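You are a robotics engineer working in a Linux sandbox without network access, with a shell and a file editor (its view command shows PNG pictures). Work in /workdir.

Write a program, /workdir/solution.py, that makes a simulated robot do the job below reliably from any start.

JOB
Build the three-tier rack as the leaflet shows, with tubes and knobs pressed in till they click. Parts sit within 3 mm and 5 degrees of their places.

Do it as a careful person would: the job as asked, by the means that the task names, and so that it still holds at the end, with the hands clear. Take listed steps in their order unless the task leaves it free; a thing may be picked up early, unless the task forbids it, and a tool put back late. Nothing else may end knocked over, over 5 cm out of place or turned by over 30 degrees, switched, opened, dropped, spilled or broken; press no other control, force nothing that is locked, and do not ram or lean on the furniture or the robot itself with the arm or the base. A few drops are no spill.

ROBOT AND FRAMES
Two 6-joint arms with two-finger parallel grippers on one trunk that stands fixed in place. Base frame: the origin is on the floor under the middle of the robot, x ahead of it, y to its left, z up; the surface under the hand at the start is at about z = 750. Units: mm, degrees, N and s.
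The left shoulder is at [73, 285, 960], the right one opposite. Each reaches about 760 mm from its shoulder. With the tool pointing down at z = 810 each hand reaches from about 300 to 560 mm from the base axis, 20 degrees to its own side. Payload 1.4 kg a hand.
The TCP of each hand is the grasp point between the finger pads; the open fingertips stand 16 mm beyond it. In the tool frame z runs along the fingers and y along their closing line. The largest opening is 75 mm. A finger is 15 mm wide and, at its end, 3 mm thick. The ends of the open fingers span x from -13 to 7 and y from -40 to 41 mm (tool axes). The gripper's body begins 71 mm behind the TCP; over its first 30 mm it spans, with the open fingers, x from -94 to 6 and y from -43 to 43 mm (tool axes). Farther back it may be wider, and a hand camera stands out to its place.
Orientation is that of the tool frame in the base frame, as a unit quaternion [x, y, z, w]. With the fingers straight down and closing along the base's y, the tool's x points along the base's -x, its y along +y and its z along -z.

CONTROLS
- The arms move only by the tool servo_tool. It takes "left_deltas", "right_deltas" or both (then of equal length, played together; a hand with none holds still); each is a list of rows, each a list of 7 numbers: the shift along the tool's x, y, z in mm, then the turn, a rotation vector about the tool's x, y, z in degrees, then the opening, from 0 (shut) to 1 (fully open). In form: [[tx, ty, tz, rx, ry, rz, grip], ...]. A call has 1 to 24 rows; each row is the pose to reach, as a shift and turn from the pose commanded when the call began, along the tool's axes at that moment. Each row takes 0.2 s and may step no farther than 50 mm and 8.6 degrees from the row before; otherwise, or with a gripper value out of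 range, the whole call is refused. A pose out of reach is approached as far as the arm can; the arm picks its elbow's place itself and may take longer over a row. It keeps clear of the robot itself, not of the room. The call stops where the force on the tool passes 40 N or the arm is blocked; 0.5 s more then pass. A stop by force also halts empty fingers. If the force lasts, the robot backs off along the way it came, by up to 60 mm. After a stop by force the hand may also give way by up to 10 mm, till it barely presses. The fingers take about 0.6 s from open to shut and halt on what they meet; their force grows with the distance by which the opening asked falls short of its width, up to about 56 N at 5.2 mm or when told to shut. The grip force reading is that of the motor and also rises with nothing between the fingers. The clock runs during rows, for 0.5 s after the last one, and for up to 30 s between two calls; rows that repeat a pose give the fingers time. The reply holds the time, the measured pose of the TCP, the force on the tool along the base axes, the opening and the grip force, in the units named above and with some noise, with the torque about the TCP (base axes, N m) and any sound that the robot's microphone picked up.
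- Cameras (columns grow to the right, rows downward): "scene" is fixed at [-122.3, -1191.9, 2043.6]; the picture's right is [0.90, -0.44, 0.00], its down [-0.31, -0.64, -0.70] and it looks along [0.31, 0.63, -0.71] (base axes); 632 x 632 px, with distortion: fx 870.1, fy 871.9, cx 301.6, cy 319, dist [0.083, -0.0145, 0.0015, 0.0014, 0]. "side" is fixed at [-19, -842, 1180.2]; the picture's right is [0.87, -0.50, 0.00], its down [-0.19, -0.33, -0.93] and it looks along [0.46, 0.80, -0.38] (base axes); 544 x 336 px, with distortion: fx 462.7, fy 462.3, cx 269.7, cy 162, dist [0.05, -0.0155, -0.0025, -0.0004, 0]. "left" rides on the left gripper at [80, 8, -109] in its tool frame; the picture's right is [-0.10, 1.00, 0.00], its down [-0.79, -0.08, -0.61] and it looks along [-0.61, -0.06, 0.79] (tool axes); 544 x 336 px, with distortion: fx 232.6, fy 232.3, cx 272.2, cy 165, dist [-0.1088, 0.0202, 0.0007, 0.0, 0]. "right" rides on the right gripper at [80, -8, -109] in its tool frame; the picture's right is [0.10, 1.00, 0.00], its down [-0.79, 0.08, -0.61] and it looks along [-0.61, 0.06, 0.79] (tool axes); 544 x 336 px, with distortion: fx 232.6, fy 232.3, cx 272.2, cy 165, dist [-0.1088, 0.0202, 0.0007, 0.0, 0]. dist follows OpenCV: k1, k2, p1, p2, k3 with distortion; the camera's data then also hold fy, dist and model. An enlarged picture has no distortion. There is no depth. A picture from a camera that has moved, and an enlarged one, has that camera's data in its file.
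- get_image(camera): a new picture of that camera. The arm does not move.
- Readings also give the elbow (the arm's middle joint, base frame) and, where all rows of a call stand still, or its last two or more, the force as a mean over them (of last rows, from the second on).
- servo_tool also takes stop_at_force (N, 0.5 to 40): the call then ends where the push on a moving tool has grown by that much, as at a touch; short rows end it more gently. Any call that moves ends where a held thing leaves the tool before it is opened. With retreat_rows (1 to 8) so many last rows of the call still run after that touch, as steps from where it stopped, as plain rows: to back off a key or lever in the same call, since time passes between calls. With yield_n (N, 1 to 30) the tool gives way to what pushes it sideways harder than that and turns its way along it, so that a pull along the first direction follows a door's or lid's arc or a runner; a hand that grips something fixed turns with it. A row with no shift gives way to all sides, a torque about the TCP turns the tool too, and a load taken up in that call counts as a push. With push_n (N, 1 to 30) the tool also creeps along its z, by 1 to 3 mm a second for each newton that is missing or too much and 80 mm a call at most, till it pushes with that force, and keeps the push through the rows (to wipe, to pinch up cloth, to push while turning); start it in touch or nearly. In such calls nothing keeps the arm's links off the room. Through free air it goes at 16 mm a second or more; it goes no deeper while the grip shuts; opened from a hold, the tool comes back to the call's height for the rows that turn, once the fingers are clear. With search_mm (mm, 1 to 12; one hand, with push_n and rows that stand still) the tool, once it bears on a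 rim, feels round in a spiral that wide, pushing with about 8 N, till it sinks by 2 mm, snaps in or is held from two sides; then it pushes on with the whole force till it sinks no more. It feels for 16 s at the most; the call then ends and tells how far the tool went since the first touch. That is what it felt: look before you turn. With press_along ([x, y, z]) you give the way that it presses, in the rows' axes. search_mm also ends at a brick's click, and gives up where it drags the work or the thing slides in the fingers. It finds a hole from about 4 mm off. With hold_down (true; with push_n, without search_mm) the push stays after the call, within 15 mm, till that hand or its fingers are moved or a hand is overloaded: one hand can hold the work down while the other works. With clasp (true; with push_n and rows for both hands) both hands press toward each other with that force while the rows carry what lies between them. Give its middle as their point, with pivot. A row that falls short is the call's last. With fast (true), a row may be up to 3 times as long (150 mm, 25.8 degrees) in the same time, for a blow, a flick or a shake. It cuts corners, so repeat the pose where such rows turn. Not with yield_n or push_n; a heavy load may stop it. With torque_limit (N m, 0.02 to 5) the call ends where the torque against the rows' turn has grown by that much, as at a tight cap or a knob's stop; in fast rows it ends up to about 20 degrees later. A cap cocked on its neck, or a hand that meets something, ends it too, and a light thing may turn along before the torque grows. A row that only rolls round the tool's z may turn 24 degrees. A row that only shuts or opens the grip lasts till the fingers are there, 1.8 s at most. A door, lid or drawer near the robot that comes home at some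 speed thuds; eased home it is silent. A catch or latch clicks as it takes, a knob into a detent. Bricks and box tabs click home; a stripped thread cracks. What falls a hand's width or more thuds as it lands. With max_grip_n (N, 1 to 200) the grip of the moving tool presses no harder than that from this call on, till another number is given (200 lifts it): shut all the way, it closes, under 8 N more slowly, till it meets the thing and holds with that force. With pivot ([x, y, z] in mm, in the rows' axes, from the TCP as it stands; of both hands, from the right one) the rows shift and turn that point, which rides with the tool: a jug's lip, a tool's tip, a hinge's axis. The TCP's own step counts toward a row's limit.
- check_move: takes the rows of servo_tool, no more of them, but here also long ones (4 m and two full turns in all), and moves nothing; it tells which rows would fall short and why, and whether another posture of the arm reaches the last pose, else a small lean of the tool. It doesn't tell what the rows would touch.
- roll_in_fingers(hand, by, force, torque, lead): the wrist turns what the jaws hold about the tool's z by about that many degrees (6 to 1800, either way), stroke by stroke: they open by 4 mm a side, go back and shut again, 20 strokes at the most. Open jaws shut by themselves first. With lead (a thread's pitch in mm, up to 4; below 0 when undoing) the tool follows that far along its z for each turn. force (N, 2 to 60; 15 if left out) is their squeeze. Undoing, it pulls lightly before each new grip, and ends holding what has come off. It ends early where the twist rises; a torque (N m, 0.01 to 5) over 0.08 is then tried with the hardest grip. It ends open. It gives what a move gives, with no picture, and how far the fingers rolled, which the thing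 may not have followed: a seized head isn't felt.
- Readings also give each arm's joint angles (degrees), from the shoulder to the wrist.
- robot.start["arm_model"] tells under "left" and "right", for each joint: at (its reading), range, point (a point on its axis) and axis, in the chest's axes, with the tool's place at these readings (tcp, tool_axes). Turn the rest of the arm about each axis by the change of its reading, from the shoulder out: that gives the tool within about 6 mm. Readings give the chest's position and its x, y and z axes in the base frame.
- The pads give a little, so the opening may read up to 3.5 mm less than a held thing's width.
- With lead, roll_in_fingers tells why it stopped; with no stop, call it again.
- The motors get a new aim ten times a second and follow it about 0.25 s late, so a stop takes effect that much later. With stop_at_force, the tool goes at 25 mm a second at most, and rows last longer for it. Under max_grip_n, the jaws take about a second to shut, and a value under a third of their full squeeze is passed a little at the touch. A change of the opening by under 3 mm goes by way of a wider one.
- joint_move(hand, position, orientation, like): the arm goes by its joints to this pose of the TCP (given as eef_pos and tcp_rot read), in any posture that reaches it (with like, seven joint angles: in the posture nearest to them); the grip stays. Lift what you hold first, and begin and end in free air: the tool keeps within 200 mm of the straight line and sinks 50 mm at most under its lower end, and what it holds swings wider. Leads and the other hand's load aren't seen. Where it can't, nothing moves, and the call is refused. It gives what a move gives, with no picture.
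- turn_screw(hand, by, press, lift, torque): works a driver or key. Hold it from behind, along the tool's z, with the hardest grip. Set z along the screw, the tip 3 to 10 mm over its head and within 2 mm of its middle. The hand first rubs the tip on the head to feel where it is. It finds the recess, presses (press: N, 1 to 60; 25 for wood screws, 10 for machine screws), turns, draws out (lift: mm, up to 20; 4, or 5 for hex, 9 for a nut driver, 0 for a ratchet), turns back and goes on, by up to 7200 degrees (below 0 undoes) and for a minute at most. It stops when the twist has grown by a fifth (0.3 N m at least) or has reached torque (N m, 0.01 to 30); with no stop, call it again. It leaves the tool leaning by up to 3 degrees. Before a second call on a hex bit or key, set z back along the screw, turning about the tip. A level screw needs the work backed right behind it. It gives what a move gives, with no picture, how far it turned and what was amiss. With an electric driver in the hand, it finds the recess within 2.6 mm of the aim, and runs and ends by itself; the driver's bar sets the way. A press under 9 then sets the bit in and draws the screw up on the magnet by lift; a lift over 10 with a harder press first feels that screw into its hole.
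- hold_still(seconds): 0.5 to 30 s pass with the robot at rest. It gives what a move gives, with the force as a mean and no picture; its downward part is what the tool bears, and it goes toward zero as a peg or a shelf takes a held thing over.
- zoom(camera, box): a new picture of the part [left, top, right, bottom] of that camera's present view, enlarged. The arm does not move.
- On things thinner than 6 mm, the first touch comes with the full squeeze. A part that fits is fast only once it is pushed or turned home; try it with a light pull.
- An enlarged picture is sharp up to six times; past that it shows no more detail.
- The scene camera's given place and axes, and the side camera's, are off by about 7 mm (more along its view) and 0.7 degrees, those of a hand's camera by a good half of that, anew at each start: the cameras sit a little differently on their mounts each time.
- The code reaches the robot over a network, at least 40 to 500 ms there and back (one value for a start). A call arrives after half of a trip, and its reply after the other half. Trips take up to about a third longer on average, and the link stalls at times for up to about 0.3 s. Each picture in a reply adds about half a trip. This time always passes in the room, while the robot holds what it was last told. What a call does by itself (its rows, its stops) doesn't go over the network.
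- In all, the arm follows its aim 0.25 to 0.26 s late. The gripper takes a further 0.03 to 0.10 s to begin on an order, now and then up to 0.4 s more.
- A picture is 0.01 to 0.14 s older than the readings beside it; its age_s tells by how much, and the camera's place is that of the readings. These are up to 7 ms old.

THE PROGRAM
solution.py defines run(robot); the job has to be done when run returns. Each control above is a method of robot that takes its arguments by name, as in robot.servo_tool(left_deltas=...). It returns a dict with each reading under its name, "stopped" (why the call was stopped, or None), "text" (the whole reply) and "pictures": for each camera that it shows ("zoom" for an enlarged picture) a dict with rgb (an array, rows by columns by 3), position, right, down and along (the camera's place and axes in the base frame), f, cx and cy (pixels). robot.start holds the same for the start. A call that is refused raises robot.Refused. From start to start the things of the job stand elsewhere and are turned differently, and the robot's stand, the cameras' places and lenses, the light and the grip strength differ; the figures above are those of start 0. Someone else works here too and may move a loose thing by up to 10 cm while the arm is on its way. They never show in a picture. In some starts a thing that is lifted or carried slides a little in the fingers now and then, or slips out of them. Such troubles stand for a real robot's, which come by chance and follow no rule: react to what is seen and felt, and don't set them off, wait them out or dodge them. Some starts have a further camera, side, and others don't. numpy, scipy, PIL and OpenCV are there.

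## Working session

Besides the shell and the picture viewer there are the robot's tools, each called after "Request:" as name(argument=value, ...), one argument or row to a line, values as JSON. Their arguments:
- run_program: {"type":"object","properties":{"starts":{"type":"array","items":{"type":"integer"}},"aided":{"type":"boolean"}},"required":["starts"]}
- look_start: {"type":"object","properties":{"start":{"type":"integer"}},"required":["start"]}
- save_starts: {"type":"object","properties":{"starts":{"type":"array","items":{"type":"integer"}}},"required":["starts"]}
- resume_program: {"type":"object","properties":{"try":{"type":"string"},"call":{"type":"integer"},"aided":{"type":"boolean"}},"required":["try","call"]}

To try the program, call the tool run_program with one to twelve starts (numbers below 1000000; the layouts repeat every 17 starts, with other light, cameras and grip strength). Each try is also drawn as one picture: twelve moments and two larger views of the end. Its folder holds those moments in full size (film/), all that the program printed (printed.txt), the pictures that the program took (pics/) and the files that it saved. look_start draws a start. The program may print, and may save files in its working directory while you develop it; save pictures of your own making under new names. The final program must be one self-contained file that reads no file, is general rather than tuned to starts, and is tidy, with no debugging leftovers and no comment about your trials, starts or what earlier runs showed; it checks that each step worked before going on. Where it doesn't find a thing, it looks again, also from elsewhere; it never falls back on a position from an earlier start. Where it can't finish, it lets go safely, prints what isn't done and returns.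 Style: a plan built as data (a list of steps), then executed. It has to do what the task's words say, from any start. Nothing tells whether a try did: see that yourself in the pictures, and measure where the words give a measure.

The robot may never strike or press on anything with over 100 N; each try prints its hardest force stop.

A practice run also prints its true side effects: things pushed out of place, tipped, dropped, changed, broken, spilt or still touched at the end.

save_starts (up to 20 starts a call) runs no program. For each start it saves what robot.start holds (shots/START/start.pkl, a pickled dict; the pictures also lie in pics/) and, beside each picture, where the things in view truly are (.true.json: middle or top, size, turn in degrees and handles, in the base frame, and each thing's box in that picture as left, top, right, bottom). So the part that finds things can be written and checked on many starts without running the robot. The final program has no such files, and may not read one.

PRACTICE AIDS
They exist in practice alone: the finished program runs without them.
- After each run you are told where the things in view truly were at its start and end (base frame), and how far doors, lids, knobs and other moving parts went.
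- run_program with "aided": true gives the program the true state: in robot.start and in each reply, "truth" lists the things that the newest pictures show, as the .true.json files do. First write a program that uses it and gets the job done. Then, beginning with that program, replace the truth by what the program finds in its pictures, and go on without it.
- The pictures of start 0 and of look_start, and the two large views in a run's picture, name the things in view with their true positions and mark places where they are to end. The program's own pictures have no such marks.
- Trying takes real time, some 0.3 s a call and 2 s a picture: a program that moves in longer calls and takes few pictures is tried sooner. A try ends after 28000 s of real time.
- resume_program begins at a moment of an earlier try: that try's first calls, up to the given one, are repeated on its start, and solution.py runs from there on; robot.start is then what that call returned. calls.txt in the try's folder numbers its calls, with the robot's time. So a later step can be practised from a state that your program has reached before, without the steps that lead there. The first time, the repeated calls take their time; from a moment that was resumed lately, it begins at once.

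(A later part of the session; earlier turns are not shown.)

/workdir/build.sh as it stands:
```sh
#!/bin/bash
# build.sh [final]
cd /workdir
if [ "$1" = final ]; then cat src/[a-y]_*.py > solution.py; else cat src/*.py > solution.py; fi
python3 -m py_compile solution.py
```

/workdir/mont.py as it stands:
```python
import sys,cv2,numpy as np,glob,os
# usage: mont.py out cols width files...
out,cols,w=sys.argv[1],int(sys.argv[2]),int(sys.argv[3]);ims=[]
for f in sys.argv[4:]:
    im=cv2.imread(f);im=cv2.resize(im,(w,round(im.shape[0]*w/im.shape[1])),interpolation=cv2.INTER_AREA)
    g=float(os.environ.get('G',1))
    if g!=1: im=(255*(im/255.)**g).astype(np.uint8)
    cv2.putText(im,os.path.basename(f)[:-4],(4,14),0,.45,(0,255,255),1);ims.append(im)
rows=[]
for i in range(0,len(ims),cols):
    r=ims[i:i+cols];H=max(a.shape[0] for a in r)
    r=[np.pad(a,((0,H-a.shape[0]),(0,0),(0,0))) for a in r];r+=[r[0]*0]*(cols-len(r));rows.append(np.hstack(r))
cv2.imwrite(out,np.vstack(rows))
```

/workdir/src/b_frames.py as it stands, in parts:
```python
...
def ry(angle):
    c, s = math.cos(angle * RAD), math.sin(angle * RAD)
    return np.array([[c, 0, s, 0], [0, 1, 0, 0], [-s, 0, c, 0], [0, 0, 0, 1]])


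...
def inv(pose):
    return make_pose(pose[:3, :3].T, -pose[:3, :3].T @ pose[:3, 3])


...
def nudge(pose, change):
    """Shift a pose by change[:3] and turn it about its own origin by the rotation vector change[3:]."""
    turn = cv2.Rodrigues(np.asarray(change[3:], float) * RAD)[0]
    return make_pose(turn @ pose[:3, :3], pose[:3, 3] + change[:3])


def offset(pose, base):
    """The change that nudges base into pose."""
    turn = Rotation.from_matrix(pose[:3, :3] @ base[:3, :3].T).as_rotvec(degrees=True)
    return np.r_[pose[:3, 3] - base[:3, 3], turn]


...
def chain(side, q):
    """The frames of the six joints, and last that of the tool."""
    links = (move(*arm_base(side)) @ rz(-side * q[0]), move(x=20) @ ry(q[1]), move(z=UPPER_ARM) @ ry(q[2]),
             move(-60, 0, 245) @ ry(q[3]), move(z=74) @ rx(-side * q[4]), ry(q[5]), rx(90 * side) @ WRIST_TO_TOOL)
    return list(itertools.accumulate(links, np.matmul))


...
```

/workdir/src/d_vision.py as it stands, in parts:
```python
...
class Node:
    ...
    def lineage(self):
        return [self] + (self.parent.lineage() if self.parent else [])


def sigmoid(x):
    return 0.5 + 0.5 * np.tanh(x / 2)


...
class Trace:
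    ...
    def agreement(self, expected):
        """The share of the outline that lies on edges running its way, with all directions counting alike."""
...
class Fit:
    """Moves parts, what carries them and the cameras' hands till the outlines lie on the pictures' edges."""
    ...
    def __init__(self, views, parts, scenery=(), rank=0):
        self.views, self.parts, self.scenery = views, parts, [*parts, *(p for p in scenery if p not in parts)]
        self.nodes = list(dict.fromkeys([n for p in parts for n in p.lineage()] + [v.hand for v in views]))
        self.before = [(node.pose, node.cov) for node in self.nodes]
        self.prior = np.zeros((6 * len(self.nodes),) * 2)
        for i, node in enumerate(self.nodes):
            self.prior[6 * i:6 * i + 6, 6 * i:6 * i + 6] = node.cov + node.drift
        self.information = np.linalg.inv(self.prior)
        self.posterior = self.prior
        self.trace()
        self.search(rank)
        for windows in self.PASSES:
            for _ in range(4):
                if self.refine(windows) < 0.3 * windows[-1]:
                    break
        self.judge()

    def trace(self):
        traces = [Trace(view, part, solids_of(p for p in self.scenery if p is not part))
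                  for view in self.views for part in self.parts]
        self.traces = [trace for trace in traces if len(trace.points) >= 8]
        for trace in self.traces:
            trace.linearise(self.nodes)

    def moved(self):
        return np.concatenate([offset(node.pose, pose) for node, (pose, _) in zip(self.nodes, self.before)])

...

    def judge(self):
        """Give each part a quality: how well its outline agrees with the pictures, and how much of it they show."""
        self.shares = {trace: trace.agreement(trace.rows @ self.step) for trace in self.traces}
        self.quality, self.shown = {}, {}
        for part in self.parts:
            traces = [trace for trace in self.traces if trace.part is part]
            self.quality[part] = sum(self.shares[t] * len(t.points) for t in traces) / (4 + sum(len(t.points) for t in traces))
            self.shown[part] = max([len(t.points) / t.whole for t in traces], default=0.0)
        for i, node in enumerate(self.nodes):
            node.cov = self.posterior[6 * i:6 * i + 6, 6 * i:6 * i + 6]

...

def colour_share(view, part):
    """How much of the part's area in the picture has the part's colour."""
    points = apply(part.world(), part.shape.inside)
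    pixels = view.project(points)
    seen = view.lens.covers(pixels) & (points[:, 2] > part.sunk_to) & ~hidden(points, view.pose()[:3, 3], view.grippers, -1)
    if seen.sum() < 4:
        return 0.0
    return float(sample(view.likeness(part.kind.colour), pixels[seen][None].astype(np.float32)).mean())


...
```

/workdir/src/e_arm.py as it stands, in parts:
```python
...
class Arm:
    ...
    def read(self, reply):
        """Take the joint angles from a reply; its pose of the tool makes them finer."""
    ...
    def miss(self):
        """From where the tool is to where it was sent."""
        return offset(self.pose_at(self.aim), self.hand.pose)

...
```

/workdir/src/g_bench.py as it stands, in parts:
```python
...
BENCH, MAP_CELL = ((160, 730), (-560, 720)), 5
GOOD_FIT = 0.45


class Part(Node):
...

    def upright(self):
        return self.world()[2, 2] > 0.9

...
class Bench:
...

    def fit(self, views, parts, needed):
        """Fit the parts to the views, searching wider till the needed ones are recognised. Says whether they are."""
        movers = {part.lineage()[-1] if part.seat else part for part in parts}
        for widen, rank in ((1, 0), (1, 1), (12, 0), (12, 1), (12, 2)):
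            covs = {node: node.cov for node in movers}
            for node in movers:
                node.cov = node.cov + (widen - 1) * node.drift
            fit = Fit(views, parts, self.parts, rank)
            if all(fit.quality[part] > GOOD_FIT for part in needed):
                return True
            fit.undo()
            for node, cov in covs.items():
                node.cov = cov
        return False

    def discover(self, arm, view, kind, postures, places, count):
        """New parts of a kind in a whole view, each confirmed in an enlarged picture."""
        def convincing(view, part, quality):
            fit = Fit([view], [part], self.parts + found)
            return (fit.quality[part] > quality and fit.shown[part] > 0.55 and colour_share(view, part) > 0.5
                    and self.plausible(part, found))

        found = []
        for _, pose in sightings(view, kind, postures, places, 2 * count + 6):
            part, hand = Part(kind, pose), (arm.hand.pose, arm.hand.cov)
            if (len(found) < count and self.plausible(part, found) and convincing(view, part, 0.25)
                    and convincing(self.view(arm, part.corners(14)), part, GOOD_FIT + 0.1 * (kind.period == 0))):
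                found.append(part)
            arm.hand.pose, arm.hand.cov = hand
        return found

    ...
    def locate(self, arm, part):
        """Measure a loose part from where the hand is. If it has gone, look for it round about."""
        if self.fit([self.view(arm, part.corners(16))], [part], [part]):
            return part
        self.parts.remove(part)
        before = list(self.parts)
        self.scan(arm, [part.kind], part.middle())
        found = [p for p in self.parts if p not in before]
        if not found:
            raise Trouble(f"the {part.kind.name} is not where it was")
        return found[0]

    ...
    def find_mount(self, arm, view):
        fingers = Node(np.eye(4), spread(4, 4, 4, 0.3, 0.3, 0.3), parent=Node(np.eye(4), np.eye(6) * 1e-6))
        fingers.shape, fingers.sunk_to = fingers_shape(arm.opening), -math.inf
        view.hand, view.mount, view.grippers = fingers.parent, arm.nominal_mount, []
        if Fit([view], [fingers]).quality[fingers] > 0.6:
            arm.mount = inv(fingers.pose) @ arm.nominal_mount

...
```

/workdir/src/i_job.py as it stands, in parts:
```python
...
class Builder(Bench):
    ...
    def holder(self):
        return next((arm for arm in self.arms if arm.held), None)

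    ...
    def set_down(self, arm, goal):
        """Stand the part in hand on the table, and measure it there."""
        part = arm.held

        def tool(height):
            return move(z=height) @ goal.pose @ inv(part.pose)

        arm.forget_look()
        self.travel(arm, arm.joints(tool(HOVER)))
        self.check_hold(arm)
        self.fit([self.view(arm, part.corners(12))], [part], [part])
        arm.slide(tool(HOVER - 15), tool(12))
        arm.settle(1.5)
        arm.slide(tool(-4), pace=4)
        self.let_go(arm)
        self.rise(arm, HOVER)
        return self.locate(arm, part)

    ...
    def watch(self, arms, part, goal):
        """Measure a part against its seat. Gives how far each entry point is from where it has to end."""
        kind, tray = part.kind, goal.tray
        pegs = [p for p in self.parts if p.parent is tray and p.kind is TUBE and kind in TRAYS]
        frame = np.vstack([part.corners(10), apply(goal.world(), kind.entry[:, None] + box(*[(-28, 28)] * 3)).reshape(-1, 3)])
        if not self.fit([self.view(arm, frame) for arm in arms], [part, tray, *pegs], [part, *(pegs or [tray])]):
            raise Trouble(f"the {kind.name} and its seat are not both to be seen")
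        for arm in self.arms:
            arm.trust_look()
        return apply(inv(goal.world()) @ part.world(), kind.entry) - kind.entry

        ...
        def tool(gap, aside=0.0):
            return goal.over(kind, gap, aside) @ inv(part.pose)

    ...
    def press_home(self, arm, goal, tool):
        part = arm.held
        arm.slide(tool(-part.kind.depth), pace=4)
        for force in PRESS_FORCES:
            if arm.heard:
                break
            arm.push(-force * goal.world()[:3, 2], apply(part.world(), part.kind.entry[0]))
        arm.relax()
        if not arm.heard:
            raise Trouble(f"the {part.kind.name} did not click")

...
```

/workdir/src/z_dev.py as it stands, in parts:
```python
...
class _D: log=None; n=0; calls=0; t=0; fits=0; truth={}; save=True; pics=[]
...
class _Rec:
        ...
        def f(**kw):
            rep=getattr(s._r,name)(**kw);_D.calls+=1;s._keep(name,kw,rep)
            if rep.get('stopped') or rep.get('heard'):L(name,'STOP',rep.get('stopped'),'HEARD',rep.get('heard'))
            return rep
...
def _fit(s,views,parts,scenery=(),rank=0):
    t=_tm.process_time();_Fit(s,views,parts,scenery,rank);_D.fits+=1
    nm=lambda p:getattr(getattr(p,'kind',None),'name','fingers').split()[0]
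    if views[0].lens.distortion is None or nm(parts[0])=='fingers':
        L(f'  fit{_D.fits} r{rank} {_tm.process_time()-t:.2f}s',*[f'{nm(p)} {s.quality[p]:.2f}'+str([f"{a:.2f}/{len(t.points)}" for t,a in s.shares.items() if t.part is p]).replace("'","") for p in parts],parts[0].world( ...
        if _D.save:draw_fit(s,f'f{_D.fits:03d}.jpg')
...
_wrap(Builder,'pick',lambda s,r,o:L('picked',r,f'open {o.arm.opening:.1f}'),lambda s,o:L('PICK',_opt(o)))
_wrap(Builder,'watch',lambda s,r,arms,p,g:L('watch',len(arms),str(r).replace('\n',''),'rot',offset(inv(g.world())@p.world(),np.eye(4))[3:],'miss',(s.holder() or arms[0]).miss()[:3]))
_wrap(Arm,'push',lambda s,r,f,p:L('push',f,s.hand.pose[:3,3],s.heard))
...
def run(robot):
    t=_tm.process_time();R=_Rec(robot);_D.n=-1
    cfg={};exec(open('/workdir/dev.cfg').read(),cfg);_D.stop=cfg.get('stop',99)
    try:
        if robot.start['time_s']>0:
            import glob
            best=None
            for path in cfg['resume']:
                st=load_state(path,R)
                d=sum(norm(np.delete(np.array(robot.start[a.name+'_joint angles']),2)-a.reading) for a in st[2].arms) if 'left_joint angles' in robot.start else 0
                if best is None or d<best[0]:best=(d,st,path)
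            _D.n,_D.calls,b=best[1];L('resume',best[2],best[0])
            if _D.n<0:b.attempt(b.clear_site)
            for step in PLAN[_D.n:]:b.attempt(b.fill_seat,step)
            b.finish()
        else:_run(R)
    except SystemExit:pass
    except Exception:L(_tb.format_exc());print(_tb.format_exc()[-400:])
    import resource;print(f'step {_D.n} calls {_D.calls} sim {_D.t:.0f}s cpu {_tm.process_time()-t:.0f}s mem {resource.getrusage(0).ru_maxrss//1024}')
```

```bash
cd /workdir && python3 - <<'E'
import re
def sub(path,a,b,count=1):
    s=open(path).read(); assert a in s,(path,a); open(path,'w').write(s.replace(a,b,count))
open('ed.py','w').write('''def sub(path,a,b,count=1):
    path='/workdir/src/'+[f for f in __import__('os').listdir('/workdir/src') if f.startswith(path)][0]
    s=open(path).read(); assert s.count(a)>=1,(path,a); assert count!=1 or s.count(a)==1,('many',path,a); open(path,'w').write(s.replace(a,b,count))
def between(path,a,b,new):
    """replace from the start of a up to (not including) b"""
    path='/workdir/src/'+[f for f in __import__('os').listdir('/workdir/src') if f.startswith(path)][0]
    s=open(path).read(); i=s.index(a); j=s.index(b,i+1) if b else len(s); open(path,'w').write(s[:i]+new+s[j:])
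''')
from ed import sub,between
sub('d_','''def sigmoid(x):''','''def snapshot(nodes):
    return [(node, node.pose, node.cov) for node in nodes]


def restore(states):
    for node, pose, cov in states:
        node.pose, node.cov = pose, cov


def sigmoid(x):''')
sub('d_','''        self.before = [(node.pose, node.cov) for node in self.nodes]
''','''        self.before = snapshot(self.nodes)
''')
sub('d_','''        self.judge()

''','''        self.shares = {trace: trace.agreement(trace.rows @ self.step) for trace in self.traces}
        for i, node in enumerate(self.nodes):
            node.cov = self.posterior[6 * i:6 * i + 6, 6 * i:6 * i + 6]

''')
sub('d_','''offset(node.pose, pose) for node, (pose, _) in zip(self.nodes, self.before)])''','''offset(node.pose, pose) for node, pose, _ in self.before])''')
between('d_','    def judge(self):','def colour_share','''    def quality(self, *parts):
        """How well the outlines of these parts agree with the pictures, from 0 to 1."""
        traces = [trace for trace in self.traces if trace.part in parts]
        return sum(self.shares[t] * len(t.points) for t in traces) / (4 + sum(len(t.points) for t in traces))

    def shown(self, part):
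        """The share of a part's outline that the best of the pictures shows."""
        return max([len(t.points) / t.whole for t in self.traces if t.part is part], default=0.0)

    def surprise(self):
        """By how many standard deviations the node that moved most did so."""
        moved = self.moved()
        return math.sqrt((moved * (self.information @ moved)).reshape(-1, 6).sum(1).max())


''')
between('g_','    def fit(self, views','    def discover','''    def fit(self, views, *groups, helpers=()):
        """Fit groups of parts to the views, and say whether each group is recognised.

        Unless they are plainly where they were expected, the best of several wider searches counts.
        """
        parts = [*itertools.chain(*groups), *helpers]
        movers = list(dict.fromkeys(part.lineage()[-1] if part.seat else part for part in parts))
        first = Fit(views, parts, self.parts)
        best = (min(first.quality(*group) for group in groups), snapshot(first.nodes))
        if best[0] > SURE_FIT and first.surprise() < 4:
            return True
        for widen, rank, turn in WIDER_SEARCHES:
            restore(first.before)
            for mover in movers:
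                mover.cov = mover.cov + widen * mover.drift
            movers[0].swivel(turn)
            fit = Fit(views, parts, self.parts, rank)
            quality = min(fit.quality(*group) for group in groups)
            if quality > best[0] + 0.02:
                best = (quality, snapshot(fit.nodes))
            elif best[0] > SURE_FIT and quality > best[0] - 0.02:
                break
        restore(best[1] if best[0] > GOOD_FIT else first.before)
        return best[0] > GOOD_FIT

''')
sub('g_','GOOD_FIT = 0.45\n','''GOOD_FIT, SURE_FIT = 0.45, 0.55
WIDER_SEARCHES = [(1, 1, 0), (11, 0, 0), (11, 0, 7), (11, 0, -7), (11, 1, 0), (11, 0, 15), (11, 0, -15), (11, 2, 0),
                  (11, 0, 25), (11, 0, -25)]   # added drift, rank of the match to start from, turn
''')
sub('g_','''    def upright(self):''','''    def swivel(self, angle):
        """Turn it about the fingers' closing line if it is held, or else about the vertical."""
        self.pose = ry(angle) @ self.pose if self.parent else nudge(self.pose, [0, 0, 0, 0, 0, angle])

    def upright(self):''')
sub('g_','fit.quality[part] > quality and fit.shown[part] > 0.55','fit.quality(part) > quality and fit.shown(part) > 0.55')
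sub('g_','[part], [part]):','[part]):')
sub('g_','.quality[fingers]','.quality(fingers)')
sub('i_','[part], [part])','[part])')
sub('i_','''[part, tray, *pegs], [part, *(pegs or [tray])]):''','''[part], pegs or [tray], helpers=[tray] * bool(pegs)):''')
sub('z_','s.quality[p]','s.quality(p)')
sub('z_',"f'  fit{_D.fits} r{rank} {_tm.process_time()-t:.2f}s'","f'  fit{_D.fits} r{rank} {_tm.process_time()-t:.2f}s s{s.surprise():.1f}'")
sub('z_',"'miss',(s.holder() or arms[0]).miss()[:3]))","'miss',(s.holder() or arms[0]).miss()[:3],'inhand',offset(inv(p.pose),s.grasp.pose) if s.holder() else ''))")
E
./build.sh; cat > dev.cfg <<'E'
stop=99
resume=['/workdir/runs/012_start12/state_0296.pkl','/workdir/runs/012_start5/state_0306.pkl']
E
ls runs/012_start12/*.pkl
```

```text
runs/012_start12/rec.pkl
runs/012_start12/state_0092.pkl
runs/012_start12/state_0112.pkl
runs/012_start12/state_0128.pkl
runs/012_start12/state_0160.pkl
runs/012_start12/state_0185.pkl
runs/012_start12/state_0229.pkl
runs/012_start12/state_0258.pkl
runs/012_start12/state_0296.pkl
runs/012_start12/state_0316.pkl
runs/012_start12/state_0326.pkl
runs/012_start12/state_0336.pkl
runs/012_start12/state_0346.pkl
runs/012_start12/state_0356.pkl
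runs/012_start12/state_0366.pkl
runs/012_start12/state_0376.pkl
```

Request:
resume_program(
  try="012_start12",
  call=296,
)

```text
start 12: the program ran to its end; ended at 720 s after 157 calls; force stops 0; side effects: rack tube2 is still touched; picture: runs/013_start12/film.png
truly, at the start (base frame, mm): green bottom tray middle [305.0, 123.0, 773.0], turned -49.0 degrees; pink middle tray middle [493.0, 409.0, 777.0], turned -92.0 degrees; cream top tray middle [353.0, 415.0, 777.0], turned -92.0 degrees; hanging cup middle [205.0, 453.0, 780.0], turned -141.0 degrees; hanging cup middle [470.0, 224.0, 774.0], turned -57.0 degrees; tray divider middle [295.0, -80.0, 781.0], turned -90.0 degrees; tray divider middle [295.0, -150.0, 781.0], turned -90.0 degrees; tray divider middle [295.0, -220.0, 781.0], turned -90.0 degrees; rack tube middle [510.0, -66.0, 808.0], turned 90.0 degrees; rack tube middle [510.0, -122.0, 808.0], turned 90.0 degrees; rack tube middle [510.0, -178.0, 808.0], turned 90.0 degrees; rack tube middle [510.0, -234.0, 808.0], turned 90.0 degrees; rack tube middle [455.0, -66.0, 808.0], turned 90.0 degrees; rack tube middle [455.0, -122.0, 808.0], turned 90.0 degrees; rack tube middle [455.0, -178.0, 808.0], turned 90.0 degrees; rack tube middle [455.0, -234.0, 808.0], turned 90.0 degrees
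truly, at the end (base frame, mm): green bottom tray middle [271.0, 51.0, 773.0], turned -21.0 degrees; pink middle tray middle [288.0, 61.0, 849.0], turned -153.0 degrees; cream top tray middle [353.0, 415.0, 777.0], turned -92.0 degrees; hanging cup middle [205.0, 453.0, 780.0], turned -141.0 degrees; hanging cup middle [470.0, 224.0, 774.0], turned -57.0 degrees; tray divider middle [246.0, 63.0, 764.0], turned 149.0 degrees; tray divider middle [284.0, 68.0, 848.0], turned 26.0 degrees; tray divider middle [296.0, -222.0, 781.0], turned -90.0 degrees; rack tube middle [338.0, -15.0, 833.0], turned 130.0 degrees; rack tube middle [177.0, 45.0, 833.0], turned 172.0 degrees; rack tube middle [220.0, 139.0, 995.0], turned 153.0 degrees; rack tube middle [511.0, -235.0, 808.0], turned 90.0 degrees; rack tube middle [365.0, 58.0, 833.0], turned 131.0 degrees; rack tube middle [270.0, 234.0, 757.0], turned 150.0 degrees; rack tube middle [340.0, 150.0, 816.0], turned -155.0 degrees; rack tube middle [456.0, -236.0, 808.0], turned 90.0 degrees
Starting over: the tube did not click
Starting over: there is no clear way for the right hand
Starting over: there is no clear way for the right hand
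Starting over: the tube and its seat are not both to be seen
Starting over: the tube and its seat are not both to be seen
Starting over: the tube and its seat are not both to be seen
Starting over: the tube and its seat are not both to be seen
Starting over: the tube and its seat are not both to be seen
most recent call last):
  File "solution.py", line 2093, in run
    for step in PLAN[_D.n:]:b.attempt(b.fill_seat,step)
                            ~~~~~~~~~^^^^^^^^^^^^^^^^^^
  File "solution.py", line 2075, in _att
    _attempt(s,act,*a)
    ~~~~~~~~^^^^^^^^^^
  File "solution.py", line 1894, in attempt
    raise Trouble("it failed again and again")
<run_path>.Trouble: it failed again and again

step 9 calls 453 sim 719s cpu 39s mem 132
```

```bash
cd /workdir && cat runs/013_start12/log.txt | cut -c1-250 | sed -n '1,130p'
```

```text
[296 460s] resume /workdir/runs/012_start12/state_0296.pkl 1.198499398171419
[296 460s] ======== STEP 6 pink tray 0
[296 460s] PICK pink tray at [ 496.8  416.8  778.3] left cost 1.3 pick [ 444.1  447.1  785.1] hd 89 lean 23 place [ 339.2  114.5  896.6] hd -30 lean 22 seat
[298 469s] travel left [ 443.3  447.6  849.3] hd 88 lean 22 miss [ 0.8 -0.6  0.9]
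[299 470s] grip left 24 23.6 miss [ 1.2 -1.1  2.7  0.1 -0.1 -0.1]
[300 470s]   fit1 r0 0.04s s1.3 pink 0.56[0.56/309] [ 497.3  417.9  797.4] col 0.97
[302 474s] grip left 0 2.7 miss [ 0.6 -0.6  0.4  0.   0.   0. ]
[304 478s] picked True open 2.7
[305 483s] travel right [ 291.6 -360.5 1004.2] hd -15 lean 26 miss [ 0.7 -0.9 -0.3]
[307 489s] travel left [ 339.8  114.8  932.8] hd -31 lean 22 miss [-0.2 -0.7  0.4]
[308 492s] travel right [  199.4     6.1  1032.4] hd 39 lean 33 miss [ 0.4 -1.   3. ]
[310 492s]   fit2 r0 0.46s s2.0 pink 0.74[0.73/231, 0.76/474] tube 0.32[0.37/23] tube 0.78[0.83/76] tube 0.83[0.95/27] tube 0.80[0.83/100] green 0.69[0.44/67, 0.76/310] [ 286.9   85.8  943.2] col 0.85
[310 492s] watch 2 [[-1.7  4.4 36. ] [-1.6  4.4 34.8] [-1.7  4.2 33.8] [-1.6  4.2 32.5]] rot [ 0.9 -0.7  0.1] miss [ 0.3 -0.9  0.7] inhand [ 0.5  0.3  0.3 -0.3  0.9 -0.1]
[314 497s]   fit3 r0 0.76s s1.6 pink 0.75[0.70/230, 0.78/507] tube 0.11[0.13/24] tube 0.77[0.82/56] tube 0.00[] tube 0.85[0.90/73] green 0.66[0.48/95, 0.79/157] [ 286.6   81.5  924.4] col 0.86
[314 497s] watch 2 [[-0.7 -0.4 14.7] [-0.5 -0.4 15. ] [-0.7 -0.8 15.7] [-0.5 -0.8 15.9]] rot [-0.2  0.3  0.1] miss [ 0.2 -0.5  1.3] inhand [ 0.6  0.2 -0.2 -0.6  0.9 -0.1]
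[316 501s]   fit4 r0 0.33s s0.9 pink 0.81[0.82/512] tube 0.38[0.47/18] tube 0.90[0.98/41] tube 0.00[] tube 0.85[0.90/60] green 0.78[0.81/129] [ 286.8   82.1  913.7] col 0.95
[316 501s] watch 1 [[-0.3  0.1  4.4] [-0.7  0.1  4.8] [-0.3  1.1  4.4] [-0.7  1.1  4.9]] rot [-0.3  0.  -0.3] miss [ 0.1 -0.1 -0.1] inhand [ 0.7  0.2  0.1 -0.3  0.9 -0.1]
[319 504s]   fit5 r0 0.65s s1.4 pink 0.69[0.66/230, 0.71/512] tube 0.12[0.17/12] tube 0.82[0.93/30] tube 0.00[] tube 0.92[0.99/53] green 0.71[0.51/77, 0.85/123] [ 287.6   82.6  907.7] col 0.86
[319 504s] watch 2 [[ 0.   2.4 -1.1] [-0.1  2.4 -1.3] [ 0.   2.6 -1.8] [-0.1  2.6 -2.1]] rot [ 0.2 -0.2 -0.1] miss [-0.1 -0.5 -1.6] inhand [ 0.2  0.4 -0.1 -0.5  1.   0.1]
[321 508s] grip left 24 23.6 miss [-0.5 -0.3 -0.1 -0.1 -0.   0. ]
[324 510s]   fit6 r0 0.59s s1.1 pink 0.77[0.71/307, 0.81/532] tube 0.13[0.18/11] tube 0.82[0.93/30] tube 0.00[] tube 0.88[0.95/52] green 0.65[0.32/68, 0.85/122] [ 287.4   82.   908.7] col 0.88
[324 510s] watch 2 [[-0.2  0.5 -0. ] [-0.2  0.5 -0. ] [-0.2  0.6 -0.8] [-0.2  0.6 -0.8]] rot [ 0.  -0.3 -0.1] miss [ 1.6 -1.3  1. ] inhand 
[324 510s] ======== STEP 7 divider 1
[324 510s] PICK divider at [ 297.7 -149.   779.1] right cost 0.4 pick [ 294.8 -149.   794.5] hd 1 lean 22 place [ 285.8   79.4  912.1] hd 60 lean 22 seat
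[325 515s] travel right [ 295.3 -148.9  858.9] hd 0 lean 21 miss [-0.5 -0.1  0.6]
[326 516s] grip right 22 21.6 miss [-0.6  0.2  0.8 -0.2 -0.3  0.4]
[327 516s]   fit7 r0 0.02s s2.1 divider 0.72[0.74/129] [ 296.2 -149.6  759.3] col 0.53
[331 523s] grip right 0 3.0 miss [-0.7 -1.  -0.4 -0.3  0.1 -0.2]
[333 527s] picked True open 3.0
[334 530s] travel left [  290.    362.4  1001.9] hd 15 lean 26 miss [ 0.5 -0.8 -0.4]
[335 533s] travel right [ 285.6   79.6  966.7] hd 59 lean 22 miss [ 0.5  0.4  2.4]
[336 536s] travel left [  237.5   249.1  1075.5] hd -24 lean 34 miss [ 0.4 -0.7 -0.1]
[338 536s]   fit8 r0 0.16s s2.3 divider 0.69[0.68/122, 0.73/82] pink 0.75[0.70/336, 0.79/452] [ 291.3   85.2  923.1] col 0.90
[338 536s] watch 2 [[-1.7 -4.6 49.6] [-2.6 -4.6 49. ]] rot [ 0.3  0.1 -0.5] miss [ 0.1  0.4  2.4] inhand [ 0.1  4.9  4.2 -0.1  0.   0.1]
[342 540s]   fit9 r0 0.20s s0.4 divider 0.77[0.80/122, 0.76/78] pink 0.77[0.75/356, 0.80/458] [ 288.2   81.4  909. ] col 0.90
[342 540s] watch 2 [[-1.3  0.2 35.2] [-1.5  0.2 35.3]] rot [-0.1  0.5 -0.1] miss [-1.   1.   0.6] inhand [ 0.1  4.9  4.1  0.1 -0.1  0.2]
[346 545s]   fit10 r0 0.17s s0.2 divider 0.71[0.75/122, 0.68/78] pink 0.77[0.74/357, 0.80/452] [ 288.1   83.2  908.9] col 0.90
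[346 545s] watch 2 [[-0.4 -1.3 35.1] [-0.4 -1.3 35.5]] rot [-0.2 -0.2 -0. ] miss [-0.8 -0.7  0.7] inhand [ 0.1  5.   4.   0.1 -0.   0.2]
[348 548s]   fit11 r0 0.12s s0.8 divider 0.80[0.82/122] pink 0.74[0.74/359] [ 289.    82.4  905.2] col 0.90
[348 548s] watch 1 [[-1.4 -0.7 31.8] [-2.3 -0.7 31.4]] rot [ 0.2  0.5 -0.5] miss [-0.8 -0.9 -7.7] inhand [ 0.1  5.   4.3 -0.2 -0.3  0.5]
[353 555s]   fit12 r0 0.18s s0.6 divider 0.74[0.79/122, 0.71/78] pink 0.75[0.71/358, 0.80/450] [ 286.8   82.6  908.6] col 0.90
[353 555s] watch 2 [[ 0.4 -0.  35. ] [ 0.7 -0.  35. ]] rot [ 0.  -0.2  0.2] miss [-0.7  0.5  1.1] inhand [ 0.1  4.9  4.2  0.1 -0.1  0.3]
[357 560s]   fit13 r0 0.20s s0.2 divider 0.72[0.77/122, 0.69/78] pink 0.77[0.73/356, 0.81/452] [ 287.8   82.8  909.7] col 0.90
[357 560s] watch 2 [[-0.6 -0.8 36. ] [-0.2 -0.8 36.3]] rot [-0.2 -0.3  0.2] miss [-0.6 -0.1 -0.5] inhand [ 0.1  5.   4.   0.1 -0.   0.2]
[359 563s]   fit14 r0 0.13s s0.6 divider 0.80[0.83/116] pink 0.71[0.72/350] [ 287.4   81.3  897.2] col 0.89
[359 563s] watch 1 [[-0.6  0.8 24. ] [-1.3  0.8 22.9]] rot [ 0.6  0.4 -0.4] miss [ 0.4 -0.1  0.3] inhand [ 0.1  5.   4.4 -0.1 -0.3  0.4]
[362 566s]   fit15 r0 0.25s s0.7 divider 0.79[0.81/88, 0.81/45] pink 0.77[0.77/269, 0.78/404] [ 286.6   83.2  874.1] col 0.87
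[362 566s] watch 2 [[ 0.4 -0.4  0.6] [ 0.4 -0.4  0.5]] rot [ 0.   0.1 -0. ] miss [-0.1 -0.4 -2.2] inhand [-0.1  5.1  4.5 -0.1 -0.2  0.2]
[364 570s] grip right 22 22.0 miss [-0.3  0.  -0.5 -0.   0.1  0.2]
[367 572s]   fit16 r0 0.22s s0.7 divider 0.68[0.68/113, 0.70/120] pink 0.78[0.78/278, 0.79/412] [ 286.4   83.2  874. ] col 0.86
[367 572s] watch 2 [[ 0.4 -0.4  0.2] [ 0.5 -0.4  0.5]] rot [-0.2  0.   0. ] miss [ 0.7 -0.2 -1.9] inhand 
[367 572s] ======== STEP 8 tube 1
[367 572s] PICK tube at [ 459.  -174.5  806.7] right cost 0.3 pick [ 457.7 -174.9  826.3] hd 20 lean 29 place [ 378.9   72.2  965.6] hd 50 lean 30 seat
[368 577s] travel right [ 457.7 -173.7  891.7] hd 20 lean 30 miss [ 0.  -1.2 -0.4]
[369 578s] grip right 34 33.9 miss [ 0.7 -1.   2.   0.  -0.   0. ]
[370 578s]   fit17 r0 0.03s s1.3 tube 0.87[0.91/100] [ 462.1 -175.1  769.9] col 0.89
[372 583s] grip right 0 12.3 miss [-0.3  0.1  1.6 -0.1 -0.2 -0.3]
[374 587s] picked True open 12.3
[375 590s] travel right [ 377.9   71.4  999.5] hd 50 lean 29 miss [ 1.   1.1  3.5]
[376 592s] travel left [  306.5   231.7  1076.2] hd -15 lean 33 miss [ 0.1 -1.1  2.9]
[378 592s]   fit18 r0 0.18s s1.1 tube 0.71[0.66/60, 0.79/84] pink 0.76[0.77/217, 0.77/164] [ 378.9   70.8  945.1] col 0.99
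[378 592s] watch 2 [[-2.3 -1.5 36.1]] rot [-0.3 -0.3 -0.4] miss [ 0.8  1.2  3.7] inhand [ 1.3  0.4 -2.6 -0.2  0.8 -0. ]
[382 597s]   fit19 r0 0.18s s0.5 tube 0.71[0.77/60, 0.70/84] pink 0.86[0.86/205, 0.88/157] [ 381.9   71.9  924.2] col 0.99
[382 597s] watch 2 [[ 0.8 -2.3 15.1]] rot [-0.3  0.4  0. ] miss [-1.8  1.1  2.3] inhand [ 1.2  0.4 -2.5 -0.1  0.6 -0. ]
[386 600s]   fit20 r0 0.23s s0.4 tube 0.75[0.72/59, 0.81/83] pink 0.84[0.83/205, 0.88/158] [ 380.2   73.5  924.3] col 0.99
[386 600s] watch 2 [[ 0.2 -0.3 15.1]] rot [-0.2  0.4  0.2] miss [-0.5 -0.3  2.8] inhand [ 1.   0.3 -2.5 -0.   0.5  0. ]
[388 603s]   fit21 r0 0.08s s0.3 tube 0.67[0.72/47] pink 0.82[0.84/203] [ 378.8   74.5  919.2] col 0.98
[388 603s] watch 1 [[-0.4  1.3 10. ]] rot [-0.2 -0.1 -0.2] miss [ 0.8 -0.6 -2.4] inhand [ 1.   0.3 -2.8  0.   0.5 -0. ]
[390 608s] servo_tool STOP None HEARD snap
[390 608s] push [ 0.  0. -7.] [ 378.6   72.2  962.5] True
[393 612s] grip right 34 33.4 miss [-0.2  0.   0.1  0.  -0.   0. ]
[396 614s]   fit22 r0 0.19s s0.4 tube 0.79[0.70/79, 0.90/100] pink 0.82[0.85/195, 0.81/121] [ 379.9   73.3  909.6] col 0.95
[396 614s] watch 2 [[-0.  -0.1  0.5]] rot [-0.1  0.3  0. ] miss [-0.4 -0.4  1.8] inhand 
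[396 614s] ======== STEP 9 tube 1
[396 614s] PICK tube at [ 513.6 -174.1  806.1] right cost 0.3 pick [ 512.3 -174.5  825.7] hd 20 lean 29 place [ 231.   157.4  965. ] hd 70 lean 30 seat
[397 618s] travel right [ 512.3 -174.3  890.2] hd 21 lean 29 miss [-0.  -0.2  0.5]
[398 620s] grip right 34 33.4 miss [ 0.2  0.3  0.5 -0.1 -0.  -0.2]
[399 620s]   fit23 r0 0.04s s1.6 tube 0.85[0.88/100] [ 516.9 -175.   770.8] col 0.92
[401 624s] grip right 0 12.3 miss [-0.  -0.7  0.1 -0.1  0.  -0.2]
[403 628s] picked True open 12.3
[404 630s] travel left [  288.5   364.1  1003.5] hd 15 lean 26 miss [ 2.  -2.4 -2. ]
[405 636s] travel right [  232.6   159.   1004.5] hd 70 lean 31 miss [-1.7 -1.4 -0.5]
[406 640s] travel left [  275.5   304.9  1027.5] hd -58 lean 46 miss [ 0.6 -0.6  2.5]
[408 640s]   fit24 r0 0.19s s1.5 tube 0.73[0.68/71, 0.81/85] pink 0.56[0.48/511, 0.84/153] [ 234.6  160.7  945.6] col 0.62
[408 640s] watch 2 [[ 1.4 -1.9 36.7]] rot [-0.7 -0.7  0.4] miss [-2.2 -1.9  0. ] inhand [ 0.5  0.1  0.3  0.2  0.  -0. ]
[412 644s]   fit25 r0 0.24s s0.4 tube 0.64[0.55/70, 0.74/85] pink 0.57[0.50/496, 0.81/148] [ 233.9  160.4  924.6] col 0.77
[412 644s] watch 2 [[ 0.7 -1.5 15.6]] rot [-0.3 -0.1 -0. ] miss [-1.5  0.3  1.9] inhand [ 0.7  0.2  0.3  0.2  0.   0. ]
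[416 648s]   fit26 r0 0.20s s0.8 tube 0.64[0.54/68, 0.75/84] pink 0.56[0.51/495, 0.76/148] [ 233.1  160.8  924.6] col 0.78
[416 648s] watch 2 [[ 0.3 -0.2 15.7]] rot [-0.2  0.9 -0. ] miss [-0.6 -0.2  1.8] inhand [-0.2 -0.1  0.6  0.4 -0.6  0. ]
[418 651s]   fit27 r0 0.09s s1.1 tube 0.55[0.58/58] pink 0.53[0.53/489] [ 232.1  162.6  919.6] col 0.75
[418 651s]   fit28 r1 0.11s s1.0 tube 0.55[0.58/58] pink 0.53[0.53/489] [ 232.   164.   920.3] col 0.70
[418 651s]   fit29 r0 0.12s s1.1 tube 0.56[0.59/66] pink 0.52[0.52/491] [ 232.2  163.4  920.3] col 0.64
[418 651s]   fit30 r0 0.12s s2.3 tube 0.54[0.57/74] pink 0.51[0.51/494] [ 232.5  157.7  918.1] col 0.69
[418 651s]   fit31 r0 0.16s s1.4 tube 0.56[0.60/58] pink 0.52[0.52/488] [ 232.3  164.1  920.1] col 0.74
[418 651s]   fit32 r1 0.14s s1.1 tube 0.53[0.56/69] pink 0.52[0.52/492] [ 232.2  163.5  920.3] col 0.64
[418 651s]   fit33 r0 0.19s s1.5 tube 0.19[0.20/72] pink 0.52[0.53/502] [ 230.7  152.3  925.4] col 0.38
[418 651s]   fit34 r0 0.16s s1.4 tube 0.07[0.08/72] pink 0.52[0.53/471] [ 239.1  173.5  914.1] col 0.30
[418 651s]   fit35 r2 0.16s s1.7 tube 0.49[0.52/63] pink 0.52[0.52/483] [ 232.4  163.   911.1] col 0.60
[418 651s]   fit36 r0 0.17s s2.3 tube 0.23[0.24/106] pink 0.52[0.52/501] [ 230.6  149.3  923.6] col 0.39
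[418 651s]   fit37 r0 0.14s s2.1 tube 0.23[0.24/85] pink 0.52[0.53/476] [ 235.   190.7  923.2] col 0.52
[418 651s] watch 1 [[  1.3   1.5  11. ]] rot [-0.2 -1.4  0. ] miss [ 1.4 -0.8 -2.4] inhand [-0.3 -0.2  0.1  0.6  0.1  0. ]
[420 657s] push [-0. -0. -7.] [ 232.2  159.2  957.1] False
[421 659s] push [ -0.  -0. -11.] [ 233.2  161.6  950. ] False
[422 661s] push [ -0.  -0. -15.] [ 234.3  164.3  941.3] False
[423 662s] push [ -0.  -0. -19.] [ 235.8  169.1  931.8] False
[424 664s] push [ -0.   -0.1 -24. ] [ 229.9  157.4  885.2] False
[425 666s] push [ -0.   -0.1 -29. ] [ 215.3  126.7  815.3] False
[426 668s] TROUBLE Trouble('the tube did not click') fill_seat|insert|press_home
[429 676s] travel left [  288.9   361.6  1002.7] hd 15 lean 26 miss [ 1.7  0.1 -1.2]
[429 676s] TROUBLE Trouble('there is no clear way for the right hand') fill_seat|insert|travel
[431 680s] TROUBLE Trouble('there is no clear way for the right hand') fill_seat|insert|travel
[434 686s] travel right [  231.7   159.2  1001.5] hd 69 lean 29 miss [ 0.5  0.1  2.7]
[435 690s] travel left [  274.6   307.6  1028.6] hd -58 lean 46 miss [ 0.9 -0.9  1.5]
[437 690s]   fit38 r0 0.46s s2.1 tube 0.21[0.17/72, 0.26/83] pink 0.10[0.07/511, 0.18/152] [ 232.1  157.6  942.3] col 0.06
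[437 690s]   fit39 r1 0.47s s3.1 tube 0.29[0.21/71, 0.36/93] pink 0.12[0.09/512, 0.22/149] [ 232.   151.1  939.2] col 0.03
[437 690s]   fit40 r0 0.48s s4.9 tube 0.16[0.11/100, 0.23/86] pink 0.08[0.06/509, 0.14/150] [ 234.3  158.7  943. ] col 0.02
[437 690s]   fit41 r0 0.44s s2.6 tube 0.25[0.23/88, 0.29/96] pink 0.11[0.08/513, 0.18/141] [ 225.8  148.9  943. ] col 0.01
[437 690s]   fit42 r0 0.30s s2.3 tube 0.23[0.17/64, 0.27/93] pink 0.09[0.08/511, 0.12/151] [ 232.6  158.   944.3] col 0.05
[437 690s]   fit43 r1 0.20s s1.9 tube 0.26[0.19/65, 0.31/96] pink 0.14[0.10/511, 0.28/150] [ 231.7  152.2  940. ] col 0.03
[437 690s]   fit44 r0 0.26s s2.1 tube 0.24[0.17/90, 0.31/88] pink 0.08[0.06/516, 0.18/139] [ 224.5  142.7  947.8] col 0.01
[437 690s]   fit45 r0 0.37s s3.4 tube 0.22[0.18/68, 0.25/107] pink 0.09[0.07/511, 0.16/146] [ 231.8  152.4  942.3] col 0.05
[437 690s]   fit46 r2 0.39s s8.4 tube 0.23[0.15/67, 0.29/93] pink 0.09[0.07/512, 0.17/155] [ 226.3  159.8  947.5] col 0.07
[437 690s]   fit47 r0 0.27s s3.2 tube 0.26[0.16/76, 0.37/82] pink 0.11[0.10/516, 0.16/134] [ 223.7  139.4  950.6] col 0.01
[437 690s]   fit48 r0 0.37s s4.6 tube 0.21[0.19/68, 0.24/92] pink 0.11[0.10/510, 0.13/150] [ 234.   160.7  940.3] col 0.03
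[437 690s] TROUBLE Trouble('the tube and its seat are not both to be seen') fill_seat|insert|watch
[438 696s] travel right [  232.1   158.8  1001.7] hd 69 lean 29 miss [ 0.   0.5  2.6]
[439 697s] travel left [  274.9   307.9  1029. ] hd -58 lean 46 miss [ 0.6 -1.2  1.1]
[441 697s]   fit49 r0 0.42s s4.1 tube 0.23[0.17/79, 0.29/91] pink 0.10[0.09/508, 0.13/153] [ 230.7  158.2  942.8] col 0.04
[441 697s]   fit50 r1 0.34s s3.7 tube 0.30[0.20/66, 0.38/94] pink 0.12[0.09/511, 0.25/148] [ 230.5  148.1  940.4] col 0.04
[441 697s]   fit51 r0 0.35s s3.4 tube 0.16[0.15/93, 0.19/90] pink 0.10[0.08/511, 0.16/153] [ 231.4  156.4  942.3] col 0.03
```

View /workdir/runs/013_start12/film.png

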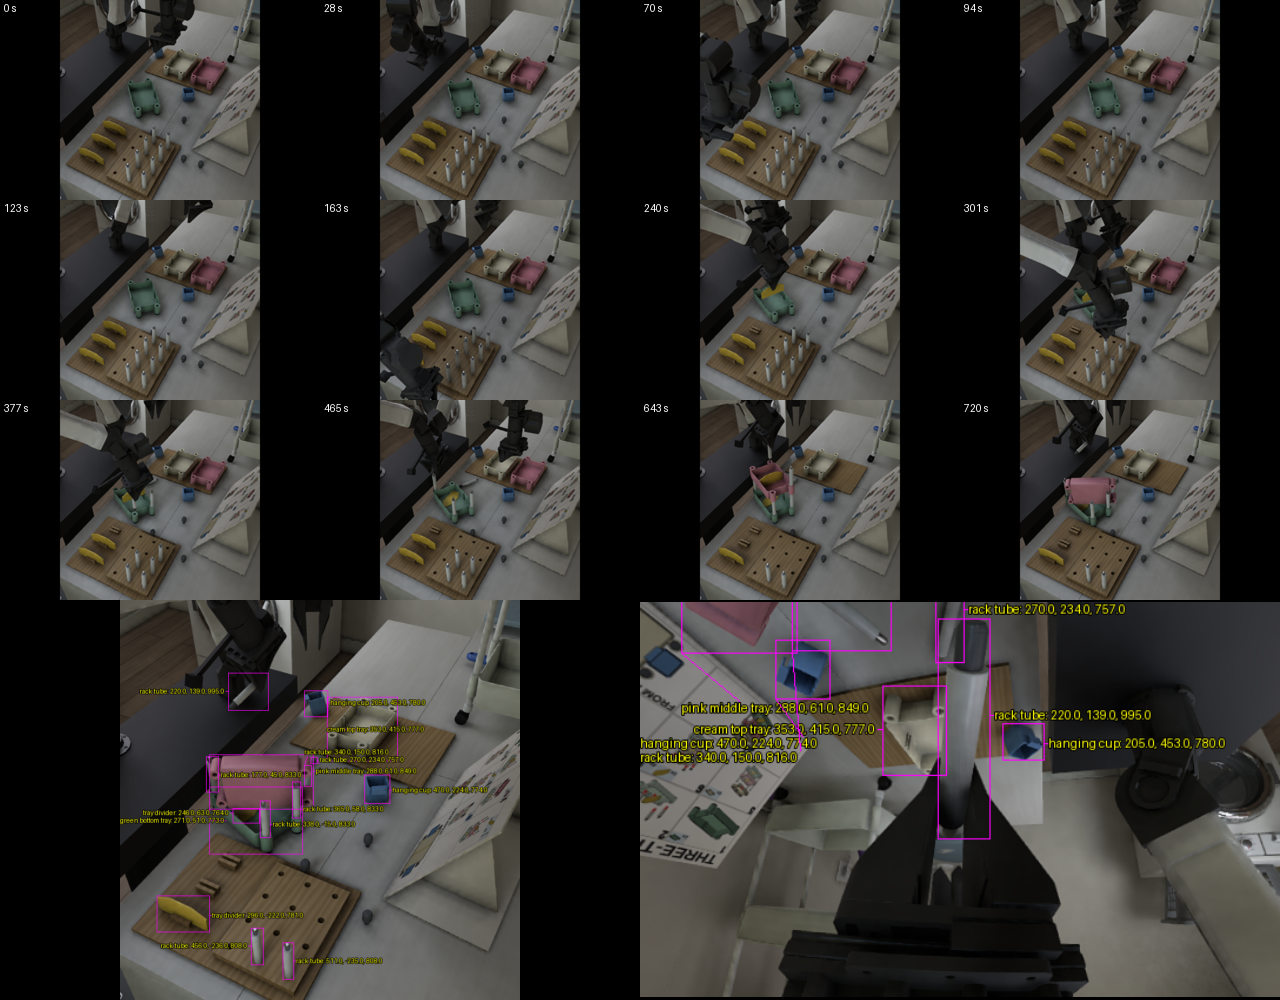

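```bash
cd /workdir && python3 - <<'E'
from ed import *
sub('z_',"""    try:
        if robot.start['time_s']>0:""","""    if cfg.get('peek'):
        for c in ('left','right'):robot.get_image(camera=c)
        for c,bx in cfg['peek'].items():robot.zoom(camera=c,box=bx)
        return
    try:
        if robot.start['time_s']>0:""")
E
./build.sh; echo "peek={'side':[130,40,400,210]}" > dev.cfg; R=runs/013_start12; G=1 python3 mont.py v/m.png 1 1088 $R/f005.jpg $R/f024.jpg $R/f026.jpg $R/f027.jpg; sed -n '414,424p' $R/calls.txt; head -3 $R/calls.txt
```

```text
414 647.9 s servo_tool
415 648.2 s zoom
416 648.7 s zoom
417 651.1 s servo_tool
418 651.5 s zoom
419 655.2 s servo_tool
420 657.0 s servo_tool
421 658.8 s servo_tool
422 660.7 s servo_tool
423 662.5 s servo_tool
424 664.3 s servo_tool
1 0.2 s get_image
2 0.7 s get_image
3 2.0 s joint_move
```

View /workdir/v/m.png

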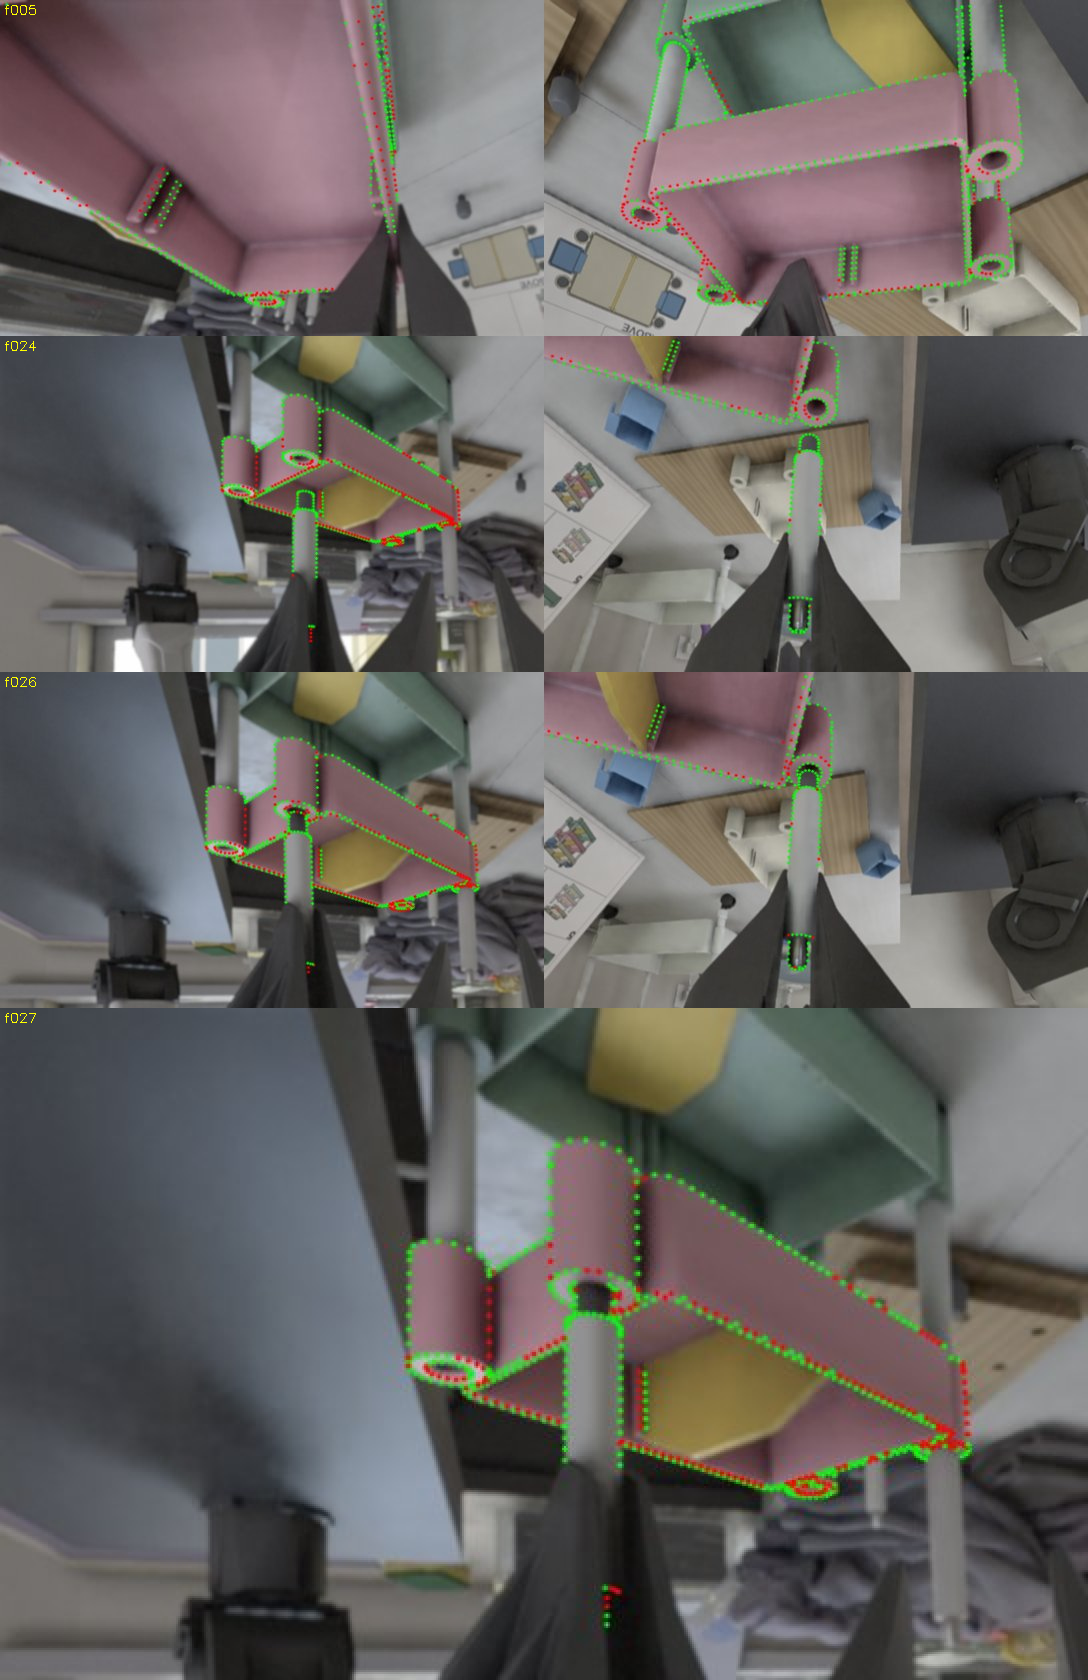

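```bash
cd /workdir && python3 - <<'E'
from ed import *
sub('i_','''            if arm.heard:
                break
''','''            if arm.heard or (tool(-part.kind.depth) - arm.hand.pose)[2, 3] > 4:
                break
''')
E
./build.sh; echo "stop=99" > dev.cfg
```

```text
(no output)
```

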